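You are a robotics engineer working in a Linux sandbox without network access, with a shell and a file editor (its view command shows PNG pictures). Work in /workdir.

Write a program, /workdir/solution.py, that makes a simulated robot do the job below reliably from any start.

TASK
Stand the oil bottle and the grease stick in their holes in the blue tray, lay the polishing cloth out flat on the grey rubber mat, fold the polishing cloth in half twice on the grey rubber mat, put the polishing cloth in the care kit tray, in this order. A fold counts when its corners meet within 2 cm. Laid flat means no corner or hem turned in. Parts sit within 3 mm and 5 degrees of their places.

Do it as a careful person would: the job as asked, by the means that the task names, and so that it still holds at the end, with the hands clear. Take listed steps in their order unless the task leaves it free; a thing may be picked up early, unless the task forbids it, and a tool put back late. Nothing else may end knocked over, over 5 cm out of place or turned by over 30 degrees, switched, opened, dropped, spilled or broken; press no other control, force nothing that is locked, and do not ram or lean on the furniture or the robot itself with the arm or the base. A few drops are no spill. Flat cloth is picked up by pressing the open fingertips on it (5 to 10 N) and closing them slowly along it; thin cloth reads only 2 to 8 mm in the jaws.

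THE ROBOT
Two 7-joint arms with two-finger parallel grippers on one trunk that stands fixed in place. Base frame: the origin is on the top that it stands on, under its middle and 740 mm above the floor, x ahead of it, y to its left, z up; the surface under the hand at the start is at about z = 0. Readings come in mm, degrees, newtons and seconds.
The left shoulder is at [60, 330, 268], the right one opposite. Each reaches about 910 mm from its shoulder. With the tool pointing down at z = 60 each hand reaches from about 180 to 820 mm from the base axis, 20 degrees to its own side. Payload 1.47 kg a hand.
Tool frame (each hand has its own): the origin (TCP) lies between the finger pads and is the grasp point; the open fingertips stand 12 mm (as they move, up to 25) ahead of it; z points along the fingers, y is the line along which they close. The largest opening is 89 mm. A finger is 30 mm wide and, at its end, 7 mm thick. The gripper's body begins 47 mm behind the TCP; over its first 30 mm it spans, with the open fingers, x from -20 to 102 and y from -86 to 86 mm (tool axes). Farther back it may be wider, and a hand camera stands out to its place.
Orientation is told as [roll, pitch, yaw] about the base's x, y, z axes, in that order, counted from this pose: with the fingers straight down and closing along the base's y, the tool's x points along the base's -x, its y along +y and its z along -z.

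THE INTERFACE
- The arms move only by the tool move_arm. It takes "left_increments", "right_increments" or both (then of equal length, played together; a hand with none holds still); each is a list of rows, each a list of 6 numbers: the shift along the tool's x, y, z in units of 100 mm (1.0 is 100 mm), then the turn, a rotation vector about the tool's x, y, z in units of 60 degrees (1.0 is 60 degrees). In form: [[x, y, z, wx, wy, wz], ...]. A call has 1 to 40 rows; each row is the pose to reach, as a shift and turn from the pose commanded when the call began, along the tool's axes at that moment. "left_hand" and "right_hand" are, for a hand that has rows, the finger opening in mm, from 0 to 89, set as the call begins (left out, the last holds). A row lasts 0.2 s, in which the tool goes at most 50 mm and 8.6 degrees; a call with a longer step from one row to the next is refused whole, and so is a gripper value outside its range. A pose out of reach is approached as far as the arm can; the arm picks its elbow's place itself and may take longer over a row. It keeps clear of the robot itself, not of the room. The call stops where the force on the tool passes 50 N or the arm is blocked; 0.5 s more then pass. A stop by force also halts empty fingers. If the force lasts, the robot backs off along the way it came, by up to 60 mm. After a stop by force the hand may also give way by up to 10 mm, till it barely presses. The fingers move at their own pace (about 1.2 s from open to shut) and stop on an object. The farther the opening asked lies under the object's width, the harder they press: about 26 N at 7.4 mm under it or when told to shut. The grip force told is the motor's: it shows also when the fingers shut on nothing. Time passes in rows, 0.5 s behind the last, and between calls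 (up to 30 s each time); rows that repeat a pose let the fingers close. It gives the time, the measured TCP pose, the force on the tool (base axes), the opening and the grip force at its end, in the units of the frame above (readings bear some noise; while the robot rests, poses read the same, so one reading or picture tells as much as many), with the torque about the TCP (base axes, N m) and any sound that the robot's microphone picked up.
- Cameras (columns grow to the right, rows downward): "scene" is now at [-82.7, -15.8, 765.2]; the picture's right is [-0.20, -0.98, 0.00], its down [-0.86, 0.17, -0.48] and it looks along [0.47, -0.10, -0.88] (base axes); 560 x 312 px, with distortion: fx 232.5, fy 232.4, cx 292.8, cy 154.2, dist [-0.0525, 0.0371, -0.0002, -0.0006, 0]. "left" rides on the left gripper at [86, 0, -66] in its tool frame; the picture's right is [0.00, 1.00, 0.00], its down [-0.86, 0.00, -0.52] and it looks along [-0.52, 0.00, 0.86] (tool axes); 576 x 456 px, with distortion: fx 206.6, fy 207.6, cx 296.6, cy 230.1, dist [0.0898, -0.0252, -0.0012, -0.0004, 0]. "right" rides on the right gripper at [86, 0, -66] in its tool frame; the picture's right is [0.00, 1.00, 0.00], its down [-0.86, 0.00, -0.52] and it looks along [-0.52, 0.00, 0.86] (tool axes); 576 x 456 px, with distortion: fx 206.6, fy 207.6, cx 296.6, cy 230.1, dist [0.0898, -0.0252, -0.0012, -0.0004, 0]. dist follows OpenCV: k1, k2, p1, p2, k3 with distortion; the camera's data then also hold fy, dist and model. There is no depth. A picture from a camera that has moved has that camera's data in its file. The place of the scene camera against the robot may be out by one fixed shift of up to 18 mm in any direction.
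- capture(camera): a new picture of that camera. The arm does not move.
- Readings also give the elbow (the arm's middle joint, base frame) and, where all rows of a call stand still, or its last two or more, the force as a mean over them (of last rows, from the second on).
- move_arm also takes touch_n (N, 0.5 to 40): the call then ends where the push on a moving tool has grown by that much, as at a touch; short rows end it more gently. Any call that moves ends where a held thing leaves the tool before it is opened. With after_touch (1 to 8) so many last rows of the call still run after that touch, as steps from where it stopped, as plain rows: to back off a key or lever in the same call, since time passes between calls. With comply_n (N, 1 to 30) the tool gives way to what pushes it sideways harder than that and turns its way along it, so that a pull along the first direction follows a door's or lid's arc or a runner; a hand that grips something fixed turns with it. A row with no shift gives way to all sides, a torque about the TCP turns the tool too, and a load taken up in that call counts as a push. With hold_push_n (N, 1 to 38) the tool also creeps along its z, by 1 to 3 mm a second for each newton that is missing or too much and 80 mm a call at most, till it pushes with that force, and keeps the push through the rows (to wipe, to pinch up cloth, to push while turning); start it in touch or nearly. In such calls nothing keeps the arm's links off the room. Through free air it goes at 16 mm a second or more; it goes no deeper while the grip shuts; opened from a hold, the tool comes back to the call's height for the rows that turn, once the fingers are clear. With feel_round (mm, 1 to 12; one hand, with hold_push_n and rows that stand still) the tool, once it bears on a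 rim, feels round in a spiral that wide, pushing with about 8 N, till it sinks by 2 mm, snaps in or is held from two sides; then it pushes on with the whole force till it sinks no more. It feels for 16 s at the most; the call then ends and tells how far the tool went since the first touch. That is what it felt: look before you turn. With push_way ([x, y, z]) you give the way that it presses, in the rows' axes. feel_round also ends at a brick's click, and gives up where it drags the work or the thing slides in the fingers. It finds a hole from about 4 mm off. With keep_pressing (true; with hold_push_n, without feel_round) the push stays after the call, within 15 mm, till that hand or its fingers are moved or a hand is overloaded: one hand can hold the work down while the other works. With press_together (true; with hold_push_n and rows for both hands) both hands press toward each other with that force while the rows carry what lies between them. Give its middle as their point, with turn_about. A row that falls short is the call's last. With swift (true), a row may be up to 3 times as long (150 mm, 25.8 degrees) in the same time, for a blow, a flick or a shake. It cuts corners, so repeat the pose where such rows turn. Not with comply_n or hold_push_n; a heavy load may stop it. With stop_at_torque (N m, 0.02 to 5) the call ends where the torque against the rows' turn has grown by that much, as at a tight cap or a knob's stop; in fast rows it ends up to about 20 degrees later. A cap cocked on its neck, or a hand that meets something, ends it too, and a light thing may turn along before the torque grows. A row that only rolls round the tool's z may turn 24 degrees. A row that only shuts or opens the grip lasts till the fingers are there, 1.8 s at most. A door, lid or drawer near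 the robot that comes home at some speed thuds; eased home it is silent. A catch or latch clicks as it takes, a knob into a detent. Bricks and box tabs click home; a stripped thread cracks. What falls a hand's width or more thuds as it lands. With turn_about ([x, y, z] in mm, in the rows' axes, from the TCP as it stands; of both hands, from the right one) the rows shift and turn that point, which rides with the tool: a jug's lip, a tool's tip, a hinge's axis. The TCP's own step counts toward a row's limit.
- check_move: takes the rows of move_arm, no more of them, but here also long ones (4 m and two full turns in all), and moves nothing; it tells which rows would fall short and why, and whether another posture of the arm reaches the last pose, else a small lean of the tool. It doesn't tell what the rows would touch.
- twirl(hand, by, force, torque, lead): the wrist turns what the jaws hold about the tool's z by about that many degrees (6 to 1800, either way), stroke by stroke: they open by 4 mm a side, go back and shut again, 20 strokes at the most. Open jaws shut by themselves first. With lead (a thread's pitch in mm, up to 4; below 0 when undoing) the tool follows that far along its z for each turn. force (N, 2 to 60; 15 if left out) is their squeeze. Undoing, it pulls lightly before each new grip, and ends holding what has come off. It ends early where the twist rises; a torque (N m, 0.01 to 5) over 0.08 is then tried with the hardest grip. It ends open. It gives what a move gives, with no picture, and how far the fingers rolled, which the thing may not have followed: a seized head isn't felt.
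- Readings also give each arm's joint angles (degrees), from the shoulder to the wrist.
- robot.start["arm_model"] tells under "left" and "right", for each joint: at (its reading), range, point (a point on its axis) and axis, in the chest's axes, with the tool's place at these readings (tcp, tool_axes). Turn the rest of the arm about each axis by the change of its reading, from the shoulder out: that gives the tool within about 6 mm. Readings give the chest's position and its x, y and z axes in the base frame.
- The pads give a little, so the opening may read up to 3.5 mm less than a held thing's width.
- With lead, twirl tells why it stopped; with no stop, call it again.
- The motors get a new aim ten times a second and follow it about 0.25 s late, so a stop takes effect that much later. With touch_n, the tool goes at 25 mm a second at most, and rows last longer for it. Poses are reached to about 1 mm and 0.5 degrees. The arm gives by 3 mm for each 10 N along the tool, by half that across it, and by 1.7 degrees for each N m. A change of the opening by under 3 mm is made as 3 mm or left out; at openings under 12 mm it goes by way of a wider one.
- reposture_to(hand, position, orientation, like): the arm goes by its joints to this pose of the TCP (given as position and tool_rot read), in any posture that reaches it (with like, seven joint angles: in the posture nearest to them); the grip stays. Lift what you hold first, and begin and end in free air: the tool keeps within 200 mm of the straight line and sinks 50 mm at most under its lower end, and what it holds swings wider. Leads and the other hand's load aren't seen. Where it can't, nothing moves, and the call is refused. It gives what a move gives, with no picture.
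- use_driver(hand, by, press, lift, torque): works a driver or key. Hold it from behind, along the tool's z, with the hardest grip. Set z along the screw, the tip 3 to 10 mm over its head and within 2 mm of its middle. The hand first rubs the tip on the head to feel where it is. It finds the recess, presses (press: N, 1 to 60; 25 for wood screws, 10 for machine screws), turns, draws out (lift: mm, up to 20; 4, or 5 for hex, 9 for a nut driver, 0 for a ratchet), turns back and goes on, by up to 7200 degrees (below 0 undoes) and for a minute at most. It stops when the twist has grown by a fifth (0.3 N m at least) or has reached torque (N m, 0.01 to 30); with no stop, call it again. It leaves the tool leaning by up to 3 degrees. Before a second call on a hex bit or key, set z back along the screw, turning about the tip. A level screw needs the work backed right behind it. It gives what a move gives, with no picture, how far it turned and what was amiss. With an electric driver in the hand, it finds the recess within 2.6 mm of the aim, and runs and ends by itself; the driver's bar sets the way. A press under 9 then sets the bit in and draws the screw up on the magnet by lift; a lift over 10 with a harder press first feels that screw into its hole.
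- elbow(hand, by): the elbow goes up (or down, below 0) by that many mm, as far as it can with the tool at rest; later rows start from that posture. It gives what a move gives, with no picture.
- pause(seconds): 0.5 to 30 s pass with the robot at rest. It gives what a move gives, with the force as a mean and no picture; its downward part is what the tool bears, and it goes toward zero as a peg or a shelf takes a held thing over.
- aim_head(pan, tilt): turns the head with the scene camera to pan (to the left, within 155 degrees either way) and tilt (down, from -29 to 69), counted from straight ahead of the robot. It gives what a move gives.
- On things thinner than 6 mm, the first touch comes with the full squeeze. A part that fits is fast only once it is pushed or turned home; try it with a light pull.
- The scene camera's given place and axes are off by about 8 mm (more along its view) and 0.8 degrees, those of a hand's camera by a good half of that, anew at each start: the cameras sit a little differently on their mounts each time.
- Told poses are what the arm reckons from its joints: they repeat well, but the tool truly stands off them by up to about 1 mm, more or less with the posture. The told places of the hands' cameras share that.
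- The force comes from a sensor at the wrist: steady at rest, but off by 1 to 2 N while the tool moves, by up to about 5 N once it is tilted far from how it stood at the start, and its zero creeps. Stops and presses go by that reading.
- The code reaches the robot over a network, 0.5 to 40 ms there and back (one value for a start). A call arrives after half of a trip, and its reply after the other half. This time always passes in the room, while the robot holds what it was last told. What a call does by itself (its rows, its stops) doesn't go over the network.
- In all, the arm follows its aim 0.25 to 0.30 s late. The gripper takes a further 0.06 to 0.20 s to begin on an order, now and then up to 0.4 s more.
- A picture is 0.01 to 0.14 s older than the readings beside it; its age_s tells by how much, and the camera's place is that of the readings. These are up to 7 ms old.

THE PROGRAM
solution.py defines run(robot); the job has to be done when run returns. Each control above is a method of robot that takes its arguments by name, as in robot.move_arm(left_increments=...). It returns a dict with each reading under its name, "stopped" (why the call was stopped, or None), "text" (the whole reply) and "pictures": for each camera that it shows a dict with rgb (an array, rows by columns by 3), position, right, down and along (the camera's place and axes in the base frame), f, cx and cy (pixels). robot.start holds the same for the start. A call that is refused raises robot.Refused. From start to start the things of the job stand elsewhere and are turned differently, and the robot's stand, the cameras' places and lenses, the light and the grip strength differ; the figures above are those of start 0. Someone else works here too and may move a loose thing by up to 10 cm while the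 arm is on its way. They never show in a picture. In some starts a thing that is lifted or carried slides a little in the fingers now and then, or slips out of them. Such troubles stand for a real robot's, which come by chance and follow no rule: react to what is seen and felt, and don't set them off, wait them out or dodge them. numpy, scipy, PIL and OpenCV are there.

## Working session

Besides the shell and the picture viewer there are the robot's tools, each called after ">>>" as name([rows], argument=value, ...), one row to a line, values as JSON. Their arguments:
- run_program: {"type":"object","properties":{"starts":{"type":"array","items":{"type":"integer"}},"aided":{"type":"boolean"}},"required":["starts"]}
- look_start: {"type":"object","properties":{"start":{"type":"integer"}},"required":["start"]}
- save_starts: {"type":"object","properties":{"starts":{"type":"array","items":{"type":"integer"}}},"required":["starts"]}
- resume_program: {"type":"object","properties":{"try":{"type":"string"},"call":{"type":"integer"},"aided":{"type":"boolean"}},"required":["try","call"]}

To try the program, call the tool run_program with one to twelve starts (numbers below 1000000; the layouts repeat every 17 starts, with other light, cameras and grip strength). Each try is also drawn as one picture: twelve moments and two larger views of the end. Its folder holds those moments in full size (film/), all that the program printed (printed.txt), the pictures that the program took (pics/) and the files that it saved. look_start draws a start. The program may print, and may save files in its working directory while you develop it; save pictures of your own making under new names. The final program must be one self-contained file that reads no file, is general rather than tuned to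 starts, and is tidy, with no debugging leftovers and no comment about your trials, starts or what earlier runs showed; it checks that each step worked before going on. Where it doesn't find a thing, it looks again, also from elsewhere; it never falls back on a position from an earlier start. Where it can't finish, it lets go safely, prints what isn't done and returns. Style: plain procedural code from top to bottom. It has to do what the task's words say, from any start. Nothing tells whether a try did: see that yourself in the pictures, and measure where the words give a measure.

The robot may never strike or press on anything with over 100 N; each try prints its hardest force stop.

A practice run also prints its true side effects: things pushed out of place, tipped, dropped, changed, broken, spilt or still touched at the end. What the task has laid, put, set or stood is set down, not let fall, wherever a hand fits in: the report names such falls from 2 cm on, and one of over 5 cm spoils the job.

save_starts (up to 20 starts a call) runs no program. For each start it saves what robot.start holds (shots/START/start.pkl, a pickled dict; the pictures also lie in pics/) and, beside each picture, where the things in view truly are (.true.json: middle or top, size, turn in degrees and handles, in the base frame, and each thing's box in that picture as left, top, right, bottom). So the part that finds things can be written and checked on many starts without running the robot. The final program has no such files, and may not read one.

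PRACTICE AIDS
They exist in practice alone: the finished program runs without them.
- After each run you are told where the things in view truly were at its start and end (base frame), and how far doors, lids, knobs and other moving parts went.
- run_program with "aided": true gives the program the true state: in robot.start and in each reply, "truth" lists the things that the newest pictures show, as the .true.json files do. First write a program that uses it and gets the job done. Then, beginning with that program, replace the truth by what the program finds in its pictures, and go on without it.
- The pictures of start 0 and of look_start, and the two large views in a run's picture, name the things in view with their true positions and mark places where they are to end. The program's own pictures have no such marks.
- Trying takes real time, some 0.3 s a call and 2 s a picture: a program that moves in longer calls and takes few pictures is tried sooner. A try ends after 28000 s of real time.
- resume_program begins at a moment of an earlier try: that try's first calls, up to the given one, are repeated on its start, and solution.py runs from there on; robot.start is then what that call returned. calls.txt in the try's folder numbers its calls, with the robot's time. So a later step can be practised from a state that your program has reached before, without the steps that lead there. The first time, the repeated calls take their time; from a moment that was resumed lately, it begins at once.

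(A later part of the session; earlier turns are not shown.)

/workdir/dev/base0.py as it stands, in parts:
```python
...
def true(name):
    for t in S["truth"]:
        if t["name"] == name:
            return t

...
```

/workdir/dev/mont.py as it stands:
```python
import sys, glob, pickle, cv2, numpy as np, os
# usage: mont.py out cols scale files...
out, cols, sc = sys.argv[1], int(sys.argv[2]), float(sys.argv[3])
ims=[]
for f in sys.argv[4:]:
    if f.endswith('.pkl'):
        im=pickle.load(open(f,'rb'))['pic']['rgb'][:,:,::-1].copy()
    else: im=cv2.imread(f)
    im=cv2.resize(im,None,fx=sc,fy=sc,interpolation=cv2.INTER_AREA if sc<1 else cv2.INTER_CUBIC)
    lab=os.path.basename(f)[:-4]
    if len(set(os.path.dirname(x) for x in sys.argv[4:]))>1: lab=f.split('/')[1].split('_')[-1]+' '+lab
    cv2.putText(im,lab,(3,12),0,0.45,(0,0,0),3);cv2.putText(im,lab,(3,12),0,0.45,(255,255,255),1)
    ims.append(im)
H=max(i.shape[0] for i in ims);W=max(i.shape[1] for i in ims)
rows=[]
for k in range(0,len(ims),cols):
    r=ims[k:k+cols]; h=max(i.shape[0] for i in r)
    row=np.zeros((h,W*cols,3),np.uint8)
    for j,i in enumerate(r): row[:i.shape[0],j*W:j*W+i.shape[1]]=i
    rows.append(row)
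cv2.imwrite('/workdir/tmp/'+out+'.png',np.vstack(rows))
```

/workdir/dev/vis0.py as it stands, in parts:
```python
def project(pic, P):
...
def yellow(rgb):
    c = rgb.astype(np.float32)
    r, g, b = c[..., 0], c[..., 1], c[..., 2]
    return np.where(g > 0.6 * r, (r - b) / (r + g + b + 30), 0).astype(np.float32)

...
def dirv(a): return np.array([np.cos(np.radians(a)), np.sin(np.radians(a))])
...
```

View /workdir/tmp/a.png

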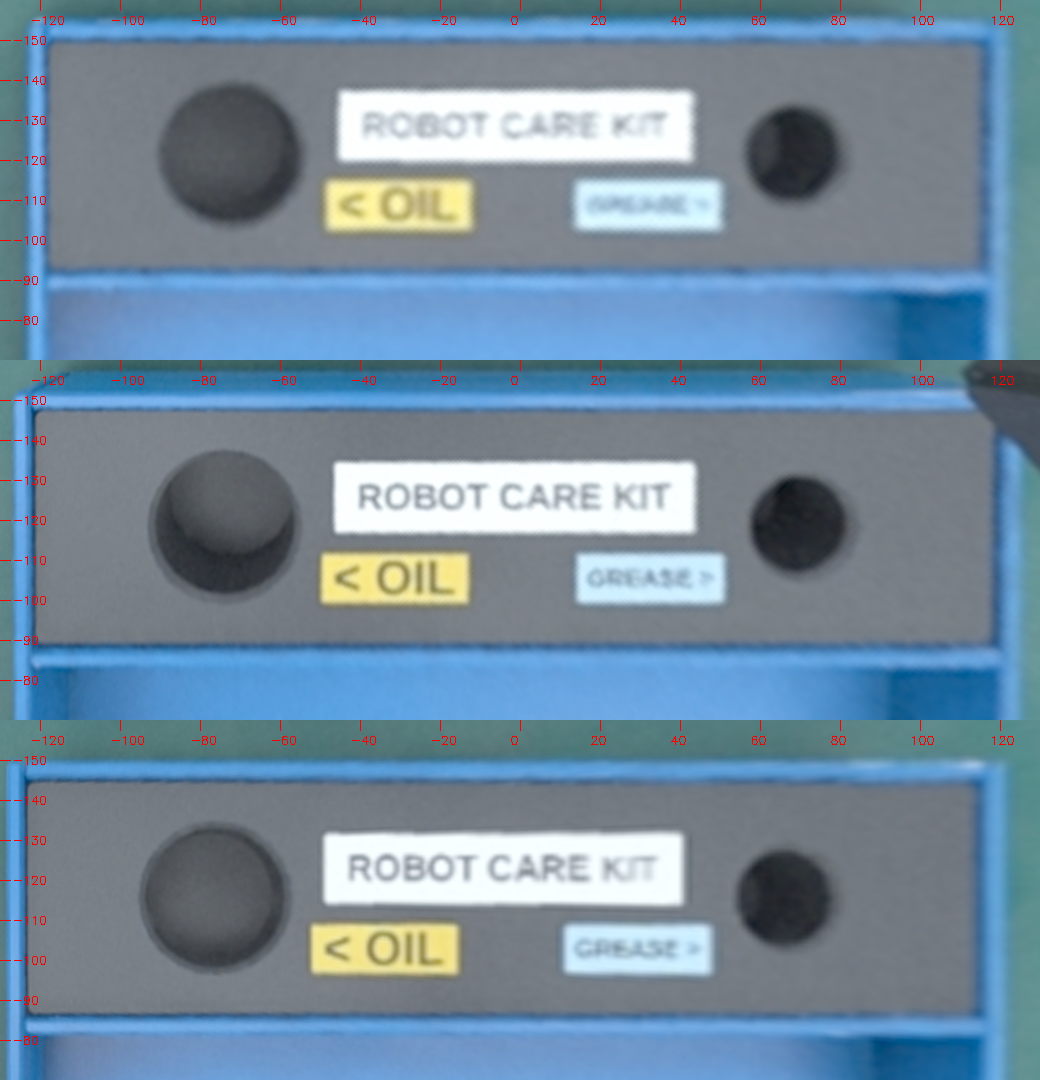

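View /workdir/tmp/b.png

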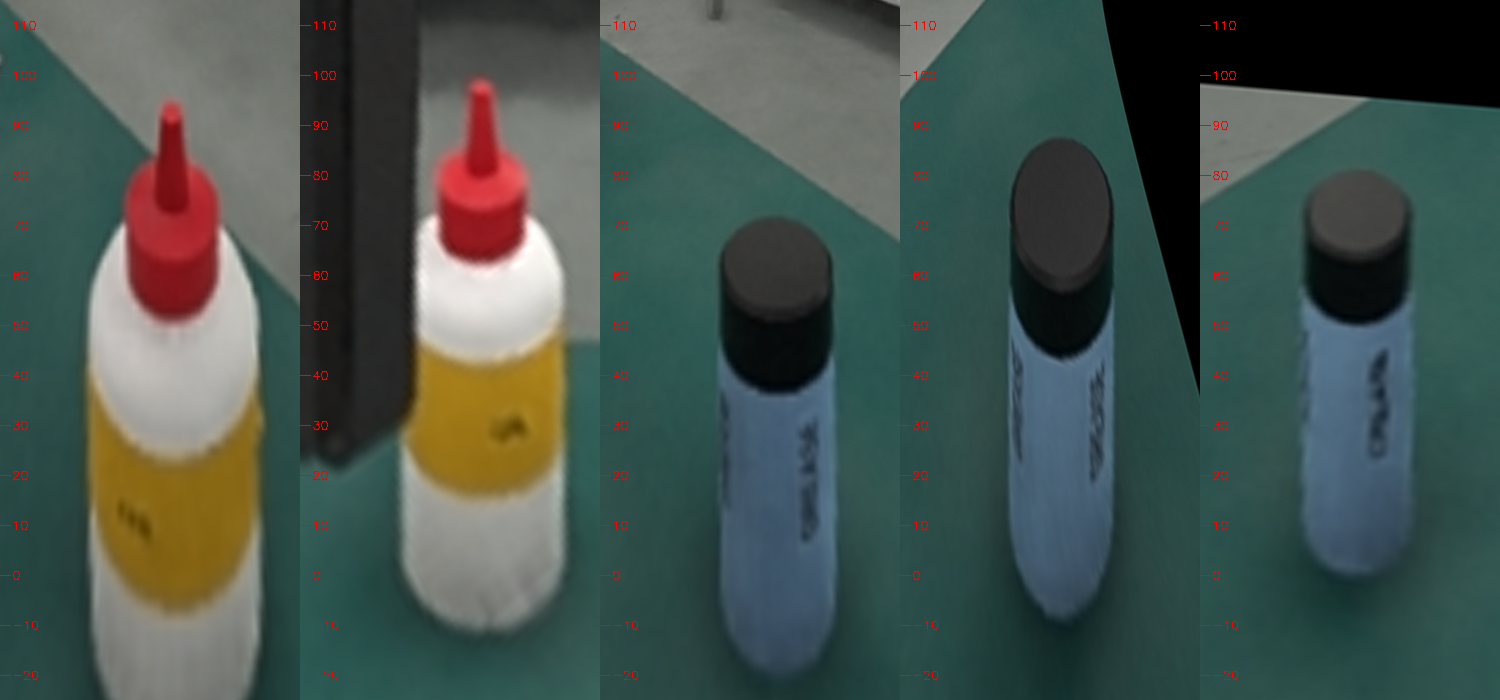

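```bash
cd /workdir; python3 dev/mont.py a 3 1.0 shots/{0,1,2,3,4,5,6,8,9,12,15,16}/pics/000_scene.png; python3 - <<'EOF'
import pickle, numpy as np, json
np.set_printoptions(precision=1, suppress=True)
s=pickle.load(open('/workdir/shots/0/start.pkl','rb'))
print(s.keys())
m=s['arm_model']['left']
for k,v in m.items(): print(k,v)
print({k:(v if k!='rgb' else v.shape) for k,v in s['pictures']['scene'].items()})
for i in range(17):
    s=pickle.load(open('/workdir/shots/%d/start.pkl'%i,'rb'))
    t=json.load(open('/workdir/shots/%d/pics/000_scene.true.json'%i))['things']
    d={x['name']:x.get('centre',x.get('top')) for x in t}
    print(i, s['left_position'], s['right_position'], s['left_tool_rot'], s['right_tool_rot'], s['head pan, tilt'], [d.get(k) for k in ('rail oil bottle','grease stick','polishing cloth')])
EOF
```

```text
dict_keys(['stopped', 'text', 't', 'left_position', 'left_tool_rot', 'left_contact_force', 'left_torque', 'left_finger_gap', 'left_grasp_force', 'left_joint angles', 'left_elbow', 'right_position', 'right_tool_rot', 'right_contact_force', 'right_torque', 'right_finger_gap', 'right_grasp_force', 'right_joint angles', 'right_elbow', 'chest position', 'chest axes', 'head pan, tilt', 'pictures', 'arm_model'])
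at [48.75, -16.52, -11.1, 122.5, -3.33, 73.71, -141.0]
range [[-175.0, 175.0], [-116.0, 118.0], [-175.0, 175.0], [-3.0, 181.0], [-175.0, 175.0], [-95.0, 178.0], [-175.0, 175.0]]
point [[60.0, 330.0, 0.0], [60.0, 330.0, 0.0], [5.1, 392.6, 280.9], [45.2, 362.2, 295.6], [320.3, 145.0, 274.1], [320.3, 145.0, 274.1], [379.5, 97.2, 177.1]]
axis [[0.0, 0.0, -1.0], [0.7518, 0.6594, 0.0], [0.1875, -0.2138, -0.9587], [0.616, 0.7858, -0.0547], [-0.746, 0.6043, 0.2797], [0.6297, 0.7769, 0.0011], [-0.0013, -0.0003, 1.0]]
slides [False, False, False, False, False, False, False]
tcp [379.7, 97.2, 27.3]
tool_axes [[-1.0, 0.0004, -0.0013], [0.0004, 1.0, 0.0003], [0.0013, 0.0003, -1.0]]
{'position': array([-82.7, -15.8, 765.2]), 'right': array([-0.2, -1. ,  0. ]), 'down': array([-0.9,  0.2, -0.5]), 'along': array([ 0.5, -0.1, -0.9]), 'f': 232.5, 'cx': 292.8, 'cy': 154.2, 'fy': 232.4, 'dist': array([-0.1,  0. , -0. , -0. ,  0. ]), 'model': 'radial', 'age_s': 0.022, 'rgb': (312, 560, 3)}
0 [379.8, 97.4, 295.1] [397.8, -236.5, 296.9] [0.0, -0.1, 0.0] [0.0, 0.0, 0.0] [-11.5, 61.3] [[362.0, -334.0, 47.0], [228.0, -424.0, 32.0], [166.0, -133.0, 21.0]]
1 [386.4, 65.6, 290.5] [414.1, -337.3, 302.0] [0.0, -0.1, 0.1] [-0.1, -0.1, 0.1] [-9.2, 65.2] [[341.0, -310.0, 47.0], [238.0, -353.0, 32.0], [94.0, -140.0, 21.0]]
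2 [377.3, 102.1, 290.7] [375.9, -328.4, 350.1] [0.0, 0.0, -0.1] [0.0, 0.0, 0.0] [-0.3, 62.9] [[335.0, -291.0, 47.0], [269.0, -391.0, 32.0], [149.0, -114.0, 21.0]]
3 [389.5, 250.0, 308.2] [379.3, -97.3, 346.7] [0.0, 0.0, 0.1] [0.0, 0.0, 0.0] [17.5, 65.1] [[364.0, -288.0, 47.0], [426.0, -323.0, 32.0], [202.0, -149.0, 17.0]]
4 [380.6, 91.8, 287.5] [565.1, -311.4, 243.4] [0.0, 0.0, 0.0] [0.0, -0.1, -0.1] [-2.8, 60.1] [[424.0, -268.0, 47.0], [254.0, -351.0, 32.0], [185.0, -189.0, 21.0]]
5 [388.5, 48.0, 324.4] [377.3, -267.3, 313.2] [0.0, 0.0, 0.0] [0.1, 0.0, 0.1] [-8.5, 62.9] [[328.0, -231.0, 47.0], [249.0, -431.0, 32.0], [151.0, -128.0, 20.0]]
6 [527.1, 83.4, 350.2] [407.5, -318.9, 304.7] [0.0, 0.0, 0.1] [0.0, 0.0, 0.0] [-13.4, 60.6] [[393.0, -293.0, 47.0], [324.0, -353.0, 32.0], [208.0, -165.0, 19.0]]
7 [449.7, 111.0, 254.6] [404.8, -224.0, 266.8] [0.0, 0.0, 0.0] [0.0, 0.1, 0.1] [-3.6, 59.6] [[389.0, -267.0, 47.0], [273.0, -380.0, 32.0], [200.0, -181.0, 23.0]]
8 [458.9, 56.1, 241.3] [400.7, -230.6, 294.5] [-0.1, 0.0, 0.1] [0.0, 0.0, 0.1] [-5.8, 59.7] [[296.0, -363.0, 47.0], [366.0, -320.0, 32.0], [203.0, -164.0, 20.0]]
9 [453.5, 93.1, 272.4] [406.7, -221.4, 291.9] [0.0, 0.0, 0.0] [0.0, 0.0, 0.0] [-9.4, 60.1] [[381.0, -262.0, 47.0], [341.0, -375.0, 32.0], [222.0, -111.0, 23.0]]
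10 [445.7, 124.7, 262.8] [472.9, -355.5, 263.9] [0.0, 0.0, 0.0] [0.0, 0.0, 0.0] [-13.9, 60.6] [[284.0, -412.0, 47.0], [319.0, -365.0, 32.0], [210.0, -163.0, 17.0]]
11 [375.5, 110.0, 300.6] [379.1, -265.3, 316.3] [0.0, 0.0, 0.0] [0.0, 0.0, 0.0] [-11.4, 59.5] [[264.0, -402.0, 47.0], [375.0, -309.0, 32.0], [234.0, -154.0, 18.0]]
12 [545.5, 39.4, 284.5] [394.0, -242.8, 297.3] [0.0, 0.0, 0.1] [0.1, -0.1, 0.0] [-6.0, 58.9] [[208.0, -389.0, 47.0], [276.0, -384.0, 32.0], [232.0, -144.0, 20.0]]
13 [450.6, 104.9, 258.4] [388.7, -250.5, 311.4] [0.0, 0.0, 0.1] [0.0, 0.0, 0.0] [-13.0, 61.0] [[376.0, -329.0, 47.0], [264.0, -471.0, 32.0], [205.0, -166.0, 21.0]]
14 [389.6, 41.6, 289.1] [470.6, -327.2, 261.5] [0.0, 0.0, 0.1] [0.0, 0.0, 0.1] [-9.2, 61.0] [[269.0, -351.0, 47.0], [310.0, -402.0, 32.0], [186.0, -168.0, 18.0]]
15 [387.6, 56.9, 336.5] [174.1, -713.7, 310.4] [-0.1, 0.0, 0.1] [0.0, 0.1, -0.1] [-11.5, 64.8] [[336.0, -303.0, 47.0], [272.0, -375.0, 32.0], [125.0, -162.0, 17.0]]
16 [380.1, 93.2, 321.5] [360.2, -290.7, 341.3] [0.0, 0.0, 0.0] [0.0, -0.1, 0.0] [-1.3, 64.0] [[310.0, -296.0, 47.0], [271.0, -350.0, 32.0], [114.0, -156.0, 19.0]]
```

View /workdir/tmp/a.png

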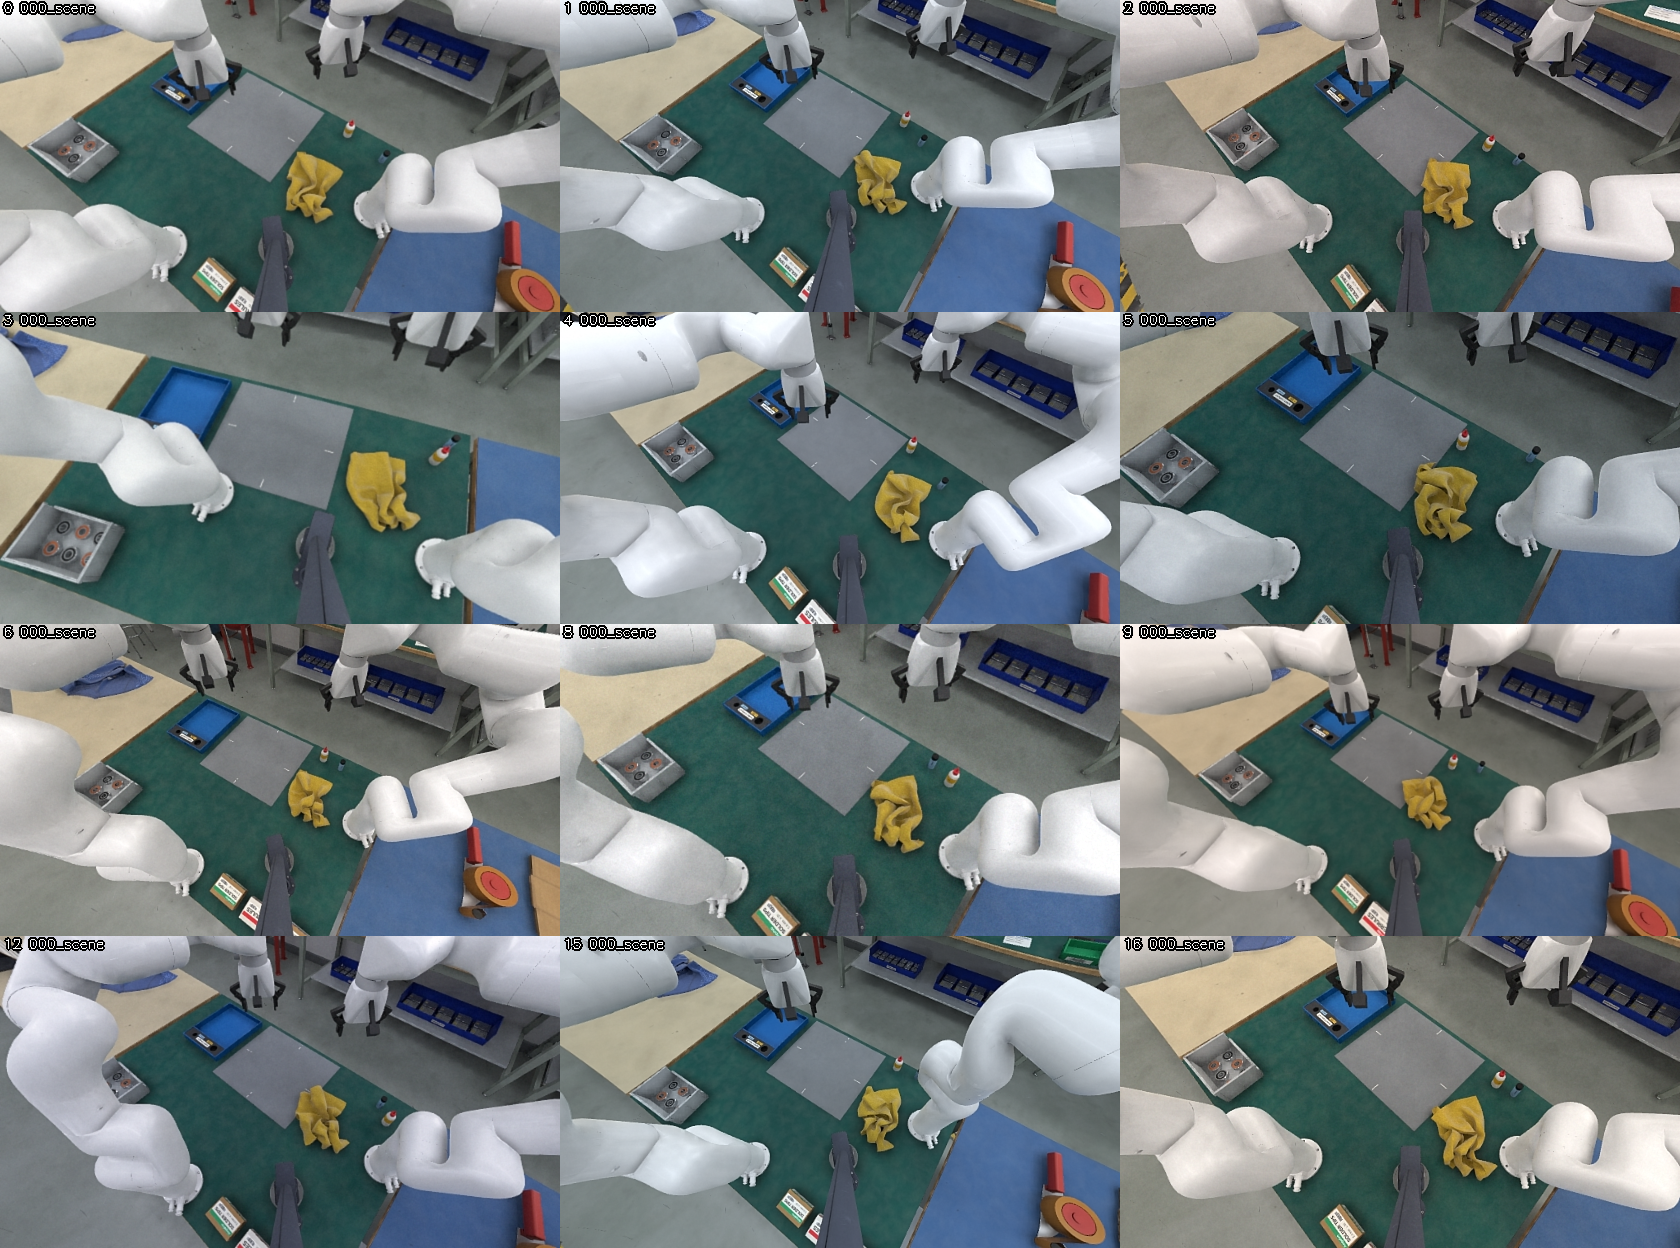

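>>> save_starts(starts=[17,18,19,20,21,22,23,24,25,26,27,28,29,30,31,32,33,34,35,36])

```text
shots/17: start.pkl, pics/000_scene.true.json, pics/000_right.true.json, pics/000_left.true.json
shots/18: start.pkl, pics/000_scene.true.json, pics/000_right.true.json, pics/000_left.true.json
shots/19: start.pkl, pics/000_scene.true.json, pics/000_right.true.json, pics/000_left.true.json
shots/20: start.pkl, pics/000_scene.true.json, pics/000_right.true.json, pics/000_left.true.json
shots/21: start.pkl, pics/000_scene.true.json, pics/000_right.true.json, pics/000_left.true.json
shots/22: start.pkl, pics/000_scene.true.json, pics/000_right.true.json, pics/000_left.true.json
shots/23: start.pkl, pics/000_scene.true.json, pics/000_right.true.json, pics/000_left.true.json
shots/24: start.pkl, pics/000_scene.true.json, pics/000_right.true.json, pics/000_left.true.json
shots/25: start.pkl, pics/000_scene.true.json, pics/000_right.true.json, pics/000_left.true.json
shots/26: start.pkl, pics/000_scene.true.json, pics/000_right.true.json, pics/000_left.true.json
shots/27: start.pkl, pics/000_scene.true.json, pics/000_right.true.json, pics/000_left.true.json
shots/28: start.pkl, pics/000_scene.true.json, pics/000_right.true.json, pics/000_left.true.json
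shots/29: start.pkl, pics/000_scene.true.json, pics/000_right.true.json, pics/000_left.true.json
shots/30: start.pkl, pics/000_scene.true.json, pics/000_right.true.json, pics/000_left.true.json
shots/31: start.pkl, pics/000_scene.true.json, pics/000_right.true.json, pics/000_left.true.json
shots/32: start.pkl, pics/000_scene.true.json, pics/000_right.true.json, pics/000_left.true.json
shots/33: start.pkl, pics/000_scene.true.json, pics/000_right.true.json, pics/000_left.true.json
shots/34: start.pkl, pics/000_scene.true.json, pics/000_right.true.json, pics/000_left.true.json
shots/35: start.pkl, pics/000_scene.true.json, pics/000_right.true.json, pics/000_left.true.json
shots/36: start.pkl, pics/000_scene.true.json, pics/000_right.true.json, pics/000_left.true.json
```

```bash
cd /workdir; cat > tmp/t2.py <<'EOF'
exec(open('/workdir/dev/base0.py').read()); exec(open('/workdir/dev/vis0.py').read())
import json
np.set_printoptions(precision=2, suppress=True, linewidth=200)
def samp(pic,P):
    uv=project(pic,P).astype(np.float32).reshape(-1,1,2)
    ok=(uv[:,0,0]>0)&(uv[:,0,0]<pic['rgb'].shape[1]-1)&(uv[:,0,1]>0)&(uv[:,0,1]<pic['rgb'].shape[0]-1)
    c=cv2.remap(pic['rgb'],uv[...,0],uv[...,1],cv2.INTER_LINEAR)[:,0][ok]
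    return np.median(c,0).astype(int) if len(c) else None
for i in range(0,37):
    s=pickle.load(open('shots/%d/start.pkl'%i,'rb'))
    t={x['name']:x for x in json.load(open('shots/%d/pics/000_scene.true.json'%i))['things'][::-1]}
    M=np.array(t['grey rubber mat']['top']); u=dirv(t['grey rubber mat']['yaw']); v=np.array([u[1],-u[0]])
    out=[]
    for cam in ('scene','left','right'):
        pic=s['pictures'][cam]
        g=np.array([[a,b] for a in range(-150,151,30) for b in range(-150,151,30)])
        mat=samp(pic,np.c_[M[:2]+g,np.full(len(g),3)])
        rgb=pic['rgb'].reshape(-1,3).astype(float)
        gr=rgb[((rgb[:,1]-rgb[:,0])/(rgb.sum(1)+30)>0.1)&(rgb[:,1]>rgb[:,2]*0.9)]
        y=rgb[yellow(pic['rgb']).ravel()>0.25]
        out.append('%s mat %s table %s yel %s'%(cam[0],mat,np.median(gr,0).astype(int),np.median(y,0).astype(int) if len(y)>300 else None))
    print(i,' | '.join(out))
EOF
python3 tmp/t2.py; python3 dev/mont.py a 4 0.7 shots/{1,2,5,9,10,15,18,21,24,27,30,33}/pics/000_right.png
```

```text
0 s mat [128 131 136] table [43 81 76] yel [162 118  55] | l mat [141 155 167] table [49 97 96] yel [191 170  66] | r mat [139 142 145] table [50 89 83] yel [192 158  56]
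1 s mat [120 128 136] table [41 78 76] yel [154 126  50] | l mat [126 144 160] table [42 90 91] yel [132 112  29] | r mat [141 144 154] table [48 87 84] yel [203 169  76]
2 s mat [125 123 125] table [41 74 68] yel [167 134  52] | l mat [156 152 155] table [57 98 91] yel [225 180  68] | r mat [141 145 149] table [45 83 78] yel [200 166  59]
3 s mat [117 123 128] table [44 83 79] yel [174 148  56] | l mat [123 130 135] table [45 88 83] yel [176 152  56] | r mat [131 137 144] table [49 91 87] yel [195 165  61]
4 s mat [121 128 137] table [41 79 77] yel [160 135  54] | l mat [146 144 144] table [50 88 81] yel [193 154  58] | r mat [119 122 128] table [37 67 63] yel [159 132  58]
5 s mat [102 110 117] table [33 67 65] yel [128 110  40] | l mat [152 162 175] table [ 54 105 104] yel [213 184  72] | r mat [117 125 133] table [37 76 73] yel [174 149  57]
6 s mat [122 124 125] table [43 79 72] yel [168 123  53] | l mat [116 118 122] table [41 78 73] yel [135 102  25] | r mat [116 117 119] table [38 71 65] yel [171 139  48]
7 s mat [116 118 122] table [39 74 69] yel [146 118  45] | l mat [139 144 152] table [49 92 89] yel [161 131  51] | r mat [110 117 125] table [36 70 68] yel [149 127  46]
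8 s mat [126 130 135] table [44 82 77] yel [166 139  53] | l mat [135 147 155] table [48 94 91] yel [193 169  65] | r mat [134 142 149] table [47 89 84] yel [184 156  57]
9 s mat [118 117 116] table [42 74 67] yel [159 112  50] | l mat [158 159 163] table [ 60 106 100] yel [211 173  66] | r mat [114 114 113] table [38 69 62] yel [148 120  41]
10 s mat [126 130 132] table [42 80 74] yel [156 124  50] | l mat [157 168 172] table [ 54 105  99] yel [211 182  68] | r mat [129 134 135] table [43 83 75] yel [198 166  60]
11 s mat [130 128 128] table [44 78 71] yel [168 123  53] | l mat [138 140 139] table [51 91 82] yel [182 150  55] | r mat [134 137 140] table [46 84 78] yel [178 147  53]
12 s mat [108 112 123] table [36 69 69] yel [140 115  46] | l mat [118 125 136] table [44 85 83] yel None | r mat [122 131 145] table [43 82 83] yel [167 142  54]
13 s mat [118 125 135] table [40 77 75] yel [142 116  48] | l mat [138 143 148] table [49 93 88] yel [204 172  65] | r mat [132 144 156] table [49 94 92] yel [195 171  65]
14 s mat [136 135 138] table [46 83 77] yel [176 137  55] | l mat [159 166 176] table [ 57 106 103] yel [231 197  75] | r mat [161 163 169] table [ 55 100  94] yel [234 193  79]
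15 s mat [118 127 135] table [40 79 76] yel [145 121  50] | l mat [149 153 155] table [49 92 86] yel [219 184  70] | r mat [140 144 150] table [45 89 84] yel [187 157  69]
16 s mat [130 131 130] table [44 79 71] yel [173 140  52] | l mat [132 135 138] table [47 86 80] yel [190 157  59] | r mat [122 124 127] table [40 74 69] yel [176 145  49]
17 s mat [129 130 137] table [44 80 76] yel [164 128  54] | l mat [139 137 138] table [49 87 79] yel None | r mat [129 133 139] table [43 82 77] yel [171 144  60]
18 s mat [111 116 123] table [37 71 68] yel [139 113  45] | l mat [146 148 150] table [48 89 82] yel [171 137  56] | r mat [142 150 157] table [47 93 88] yel [192 164  69]
19 s mat [119 128 140] table [39 77 77] yel [149 115  52] | l mat [122 123 131] table [41 77 75] yel [179 146  55] | r mat [109 116 129] table [33 66 66] yel [156 134  57]
20 s mat [113 116 124] table [39 73 71] yel [166 137  53] | l mat [134 138 147] table [44 79 77] yel [184 154  67] | r mat [123 130 142] table [44 83 83] yel [184 157  59]
21 s mat [105 108 110] table [33 64 59] yel [127  93  39] | l mat [119 117 116] table [43 77 69] yel [160 127  46] | r mat [121 126 127] table [42 78 71] yel [167 140  47]
22 s mat [113 122 135] table [38 75 75] yel [148 114  51] | l mat [110 127 144] table [38 81 85] yel [158 143  56] | r mat [129 135 144] table [40 77 74] yel [180 151  58]
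23 s mat [112 131 148] table [38 82 85] yel [138 126  49] | l mat [127 129 134] table [45 83 79] yel [169 138  51] | r mat [130 132 139] table [46 82 78] yel [173 141  51]
24 s mat [115 116 119] table [39 72 67] yel [147 111  46] | l mat [136 142 147] table [46 87 83] yel [180 152  58] | r mat [145 149 156] table [45 82 78] yel [187 157  69]
25 s mat [131 132 136] table [44 80 75] yel [170 123  54] | l mat [151 149 153] table [51 91 85] yel [201 161  59] | r mat [118 120 127] table [39 73 70] yel [171 139  51]
26 s mat [134 134 138] table [45 82 76] yel [174 132  57] | l mat [120 114 116] table [40 71 65] yel [155 120  45] | r mat [143 148 155] table [51 93 88] yel [193 161  60]
27 s mat [ 91 105 116] table [29 65 65] yel [114 102  38] | l mat [139 137 139] table [50 87 81] yel [189 150  57] | r mat [121 120 120] table [38 70 62] yel [176 141  47]
28 s mat [116 122 128] table [39 75 71] yel [140 117  46] | l mat [137 141 146] table [48 90 85] yel [177 148  56] | r mat [131 133 135] table [47 85 79] yel [187 153  55]
29 s mat [120 120 119] table [41 76 68] yel [154 118  45] | l mat [129 130 131] table [45 82 76] yel [184 150  54] | r mat [130 129 127] table [48 84 75] yel [181 145  50]
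30 s mat [112 116 119] table [36 70 65] yel [145 122  45] | l mat [137 138 143] table [47 86 81] yel [178 144  52] | r mat [140 147 154] table [48 91 86] yel [199 170  70]
31 s mat [137 141 148] table [45 85 81] yel [184 133  61] | l mat [117 119 126] table [39 74 72] yel [165 137  52] | r mat [118 120 126] table [37 69 66] yel [165 135  49]
32 s mat [112 121 128] table [38 74 72] yel [154 133  51] | l mat [123 129 137] table [42 80 77] yel [175 148  56] | r mat [120 126 131] table [41 76 71] yel [179 150  55]
33 s mat [118 124 130] table [40 77 73] yel [158 134  50] | l mat [129 135 140] table [47 90 85] yel [196 167  64] | r mat [126 131 133] table [41 77 70] yel [176 147  50]
34 s mat [129 133 133] table [43 80 73] yel [162 120  52] | l mat [141 139 139] table [50 87 80] yel [209 167  61] | r mat [121 123 127] table [39 74 69] yel [179 148  51]
35 s mat [112 117 122] table [38 74 70] yel [144 119  45] | l mat [119 118 116] table [38 72 64] yel None | r mat [122 122 123] table [39 75 67] yel [180 146  52]
36 s mat [111 115 119] table [37 70 66] yel [148 123  48] | l mat [127 130 137] table [45 85 81] yel [165 136  51] | r mat [134 137 147] table [45 83 81] yel [210 173  66]
```

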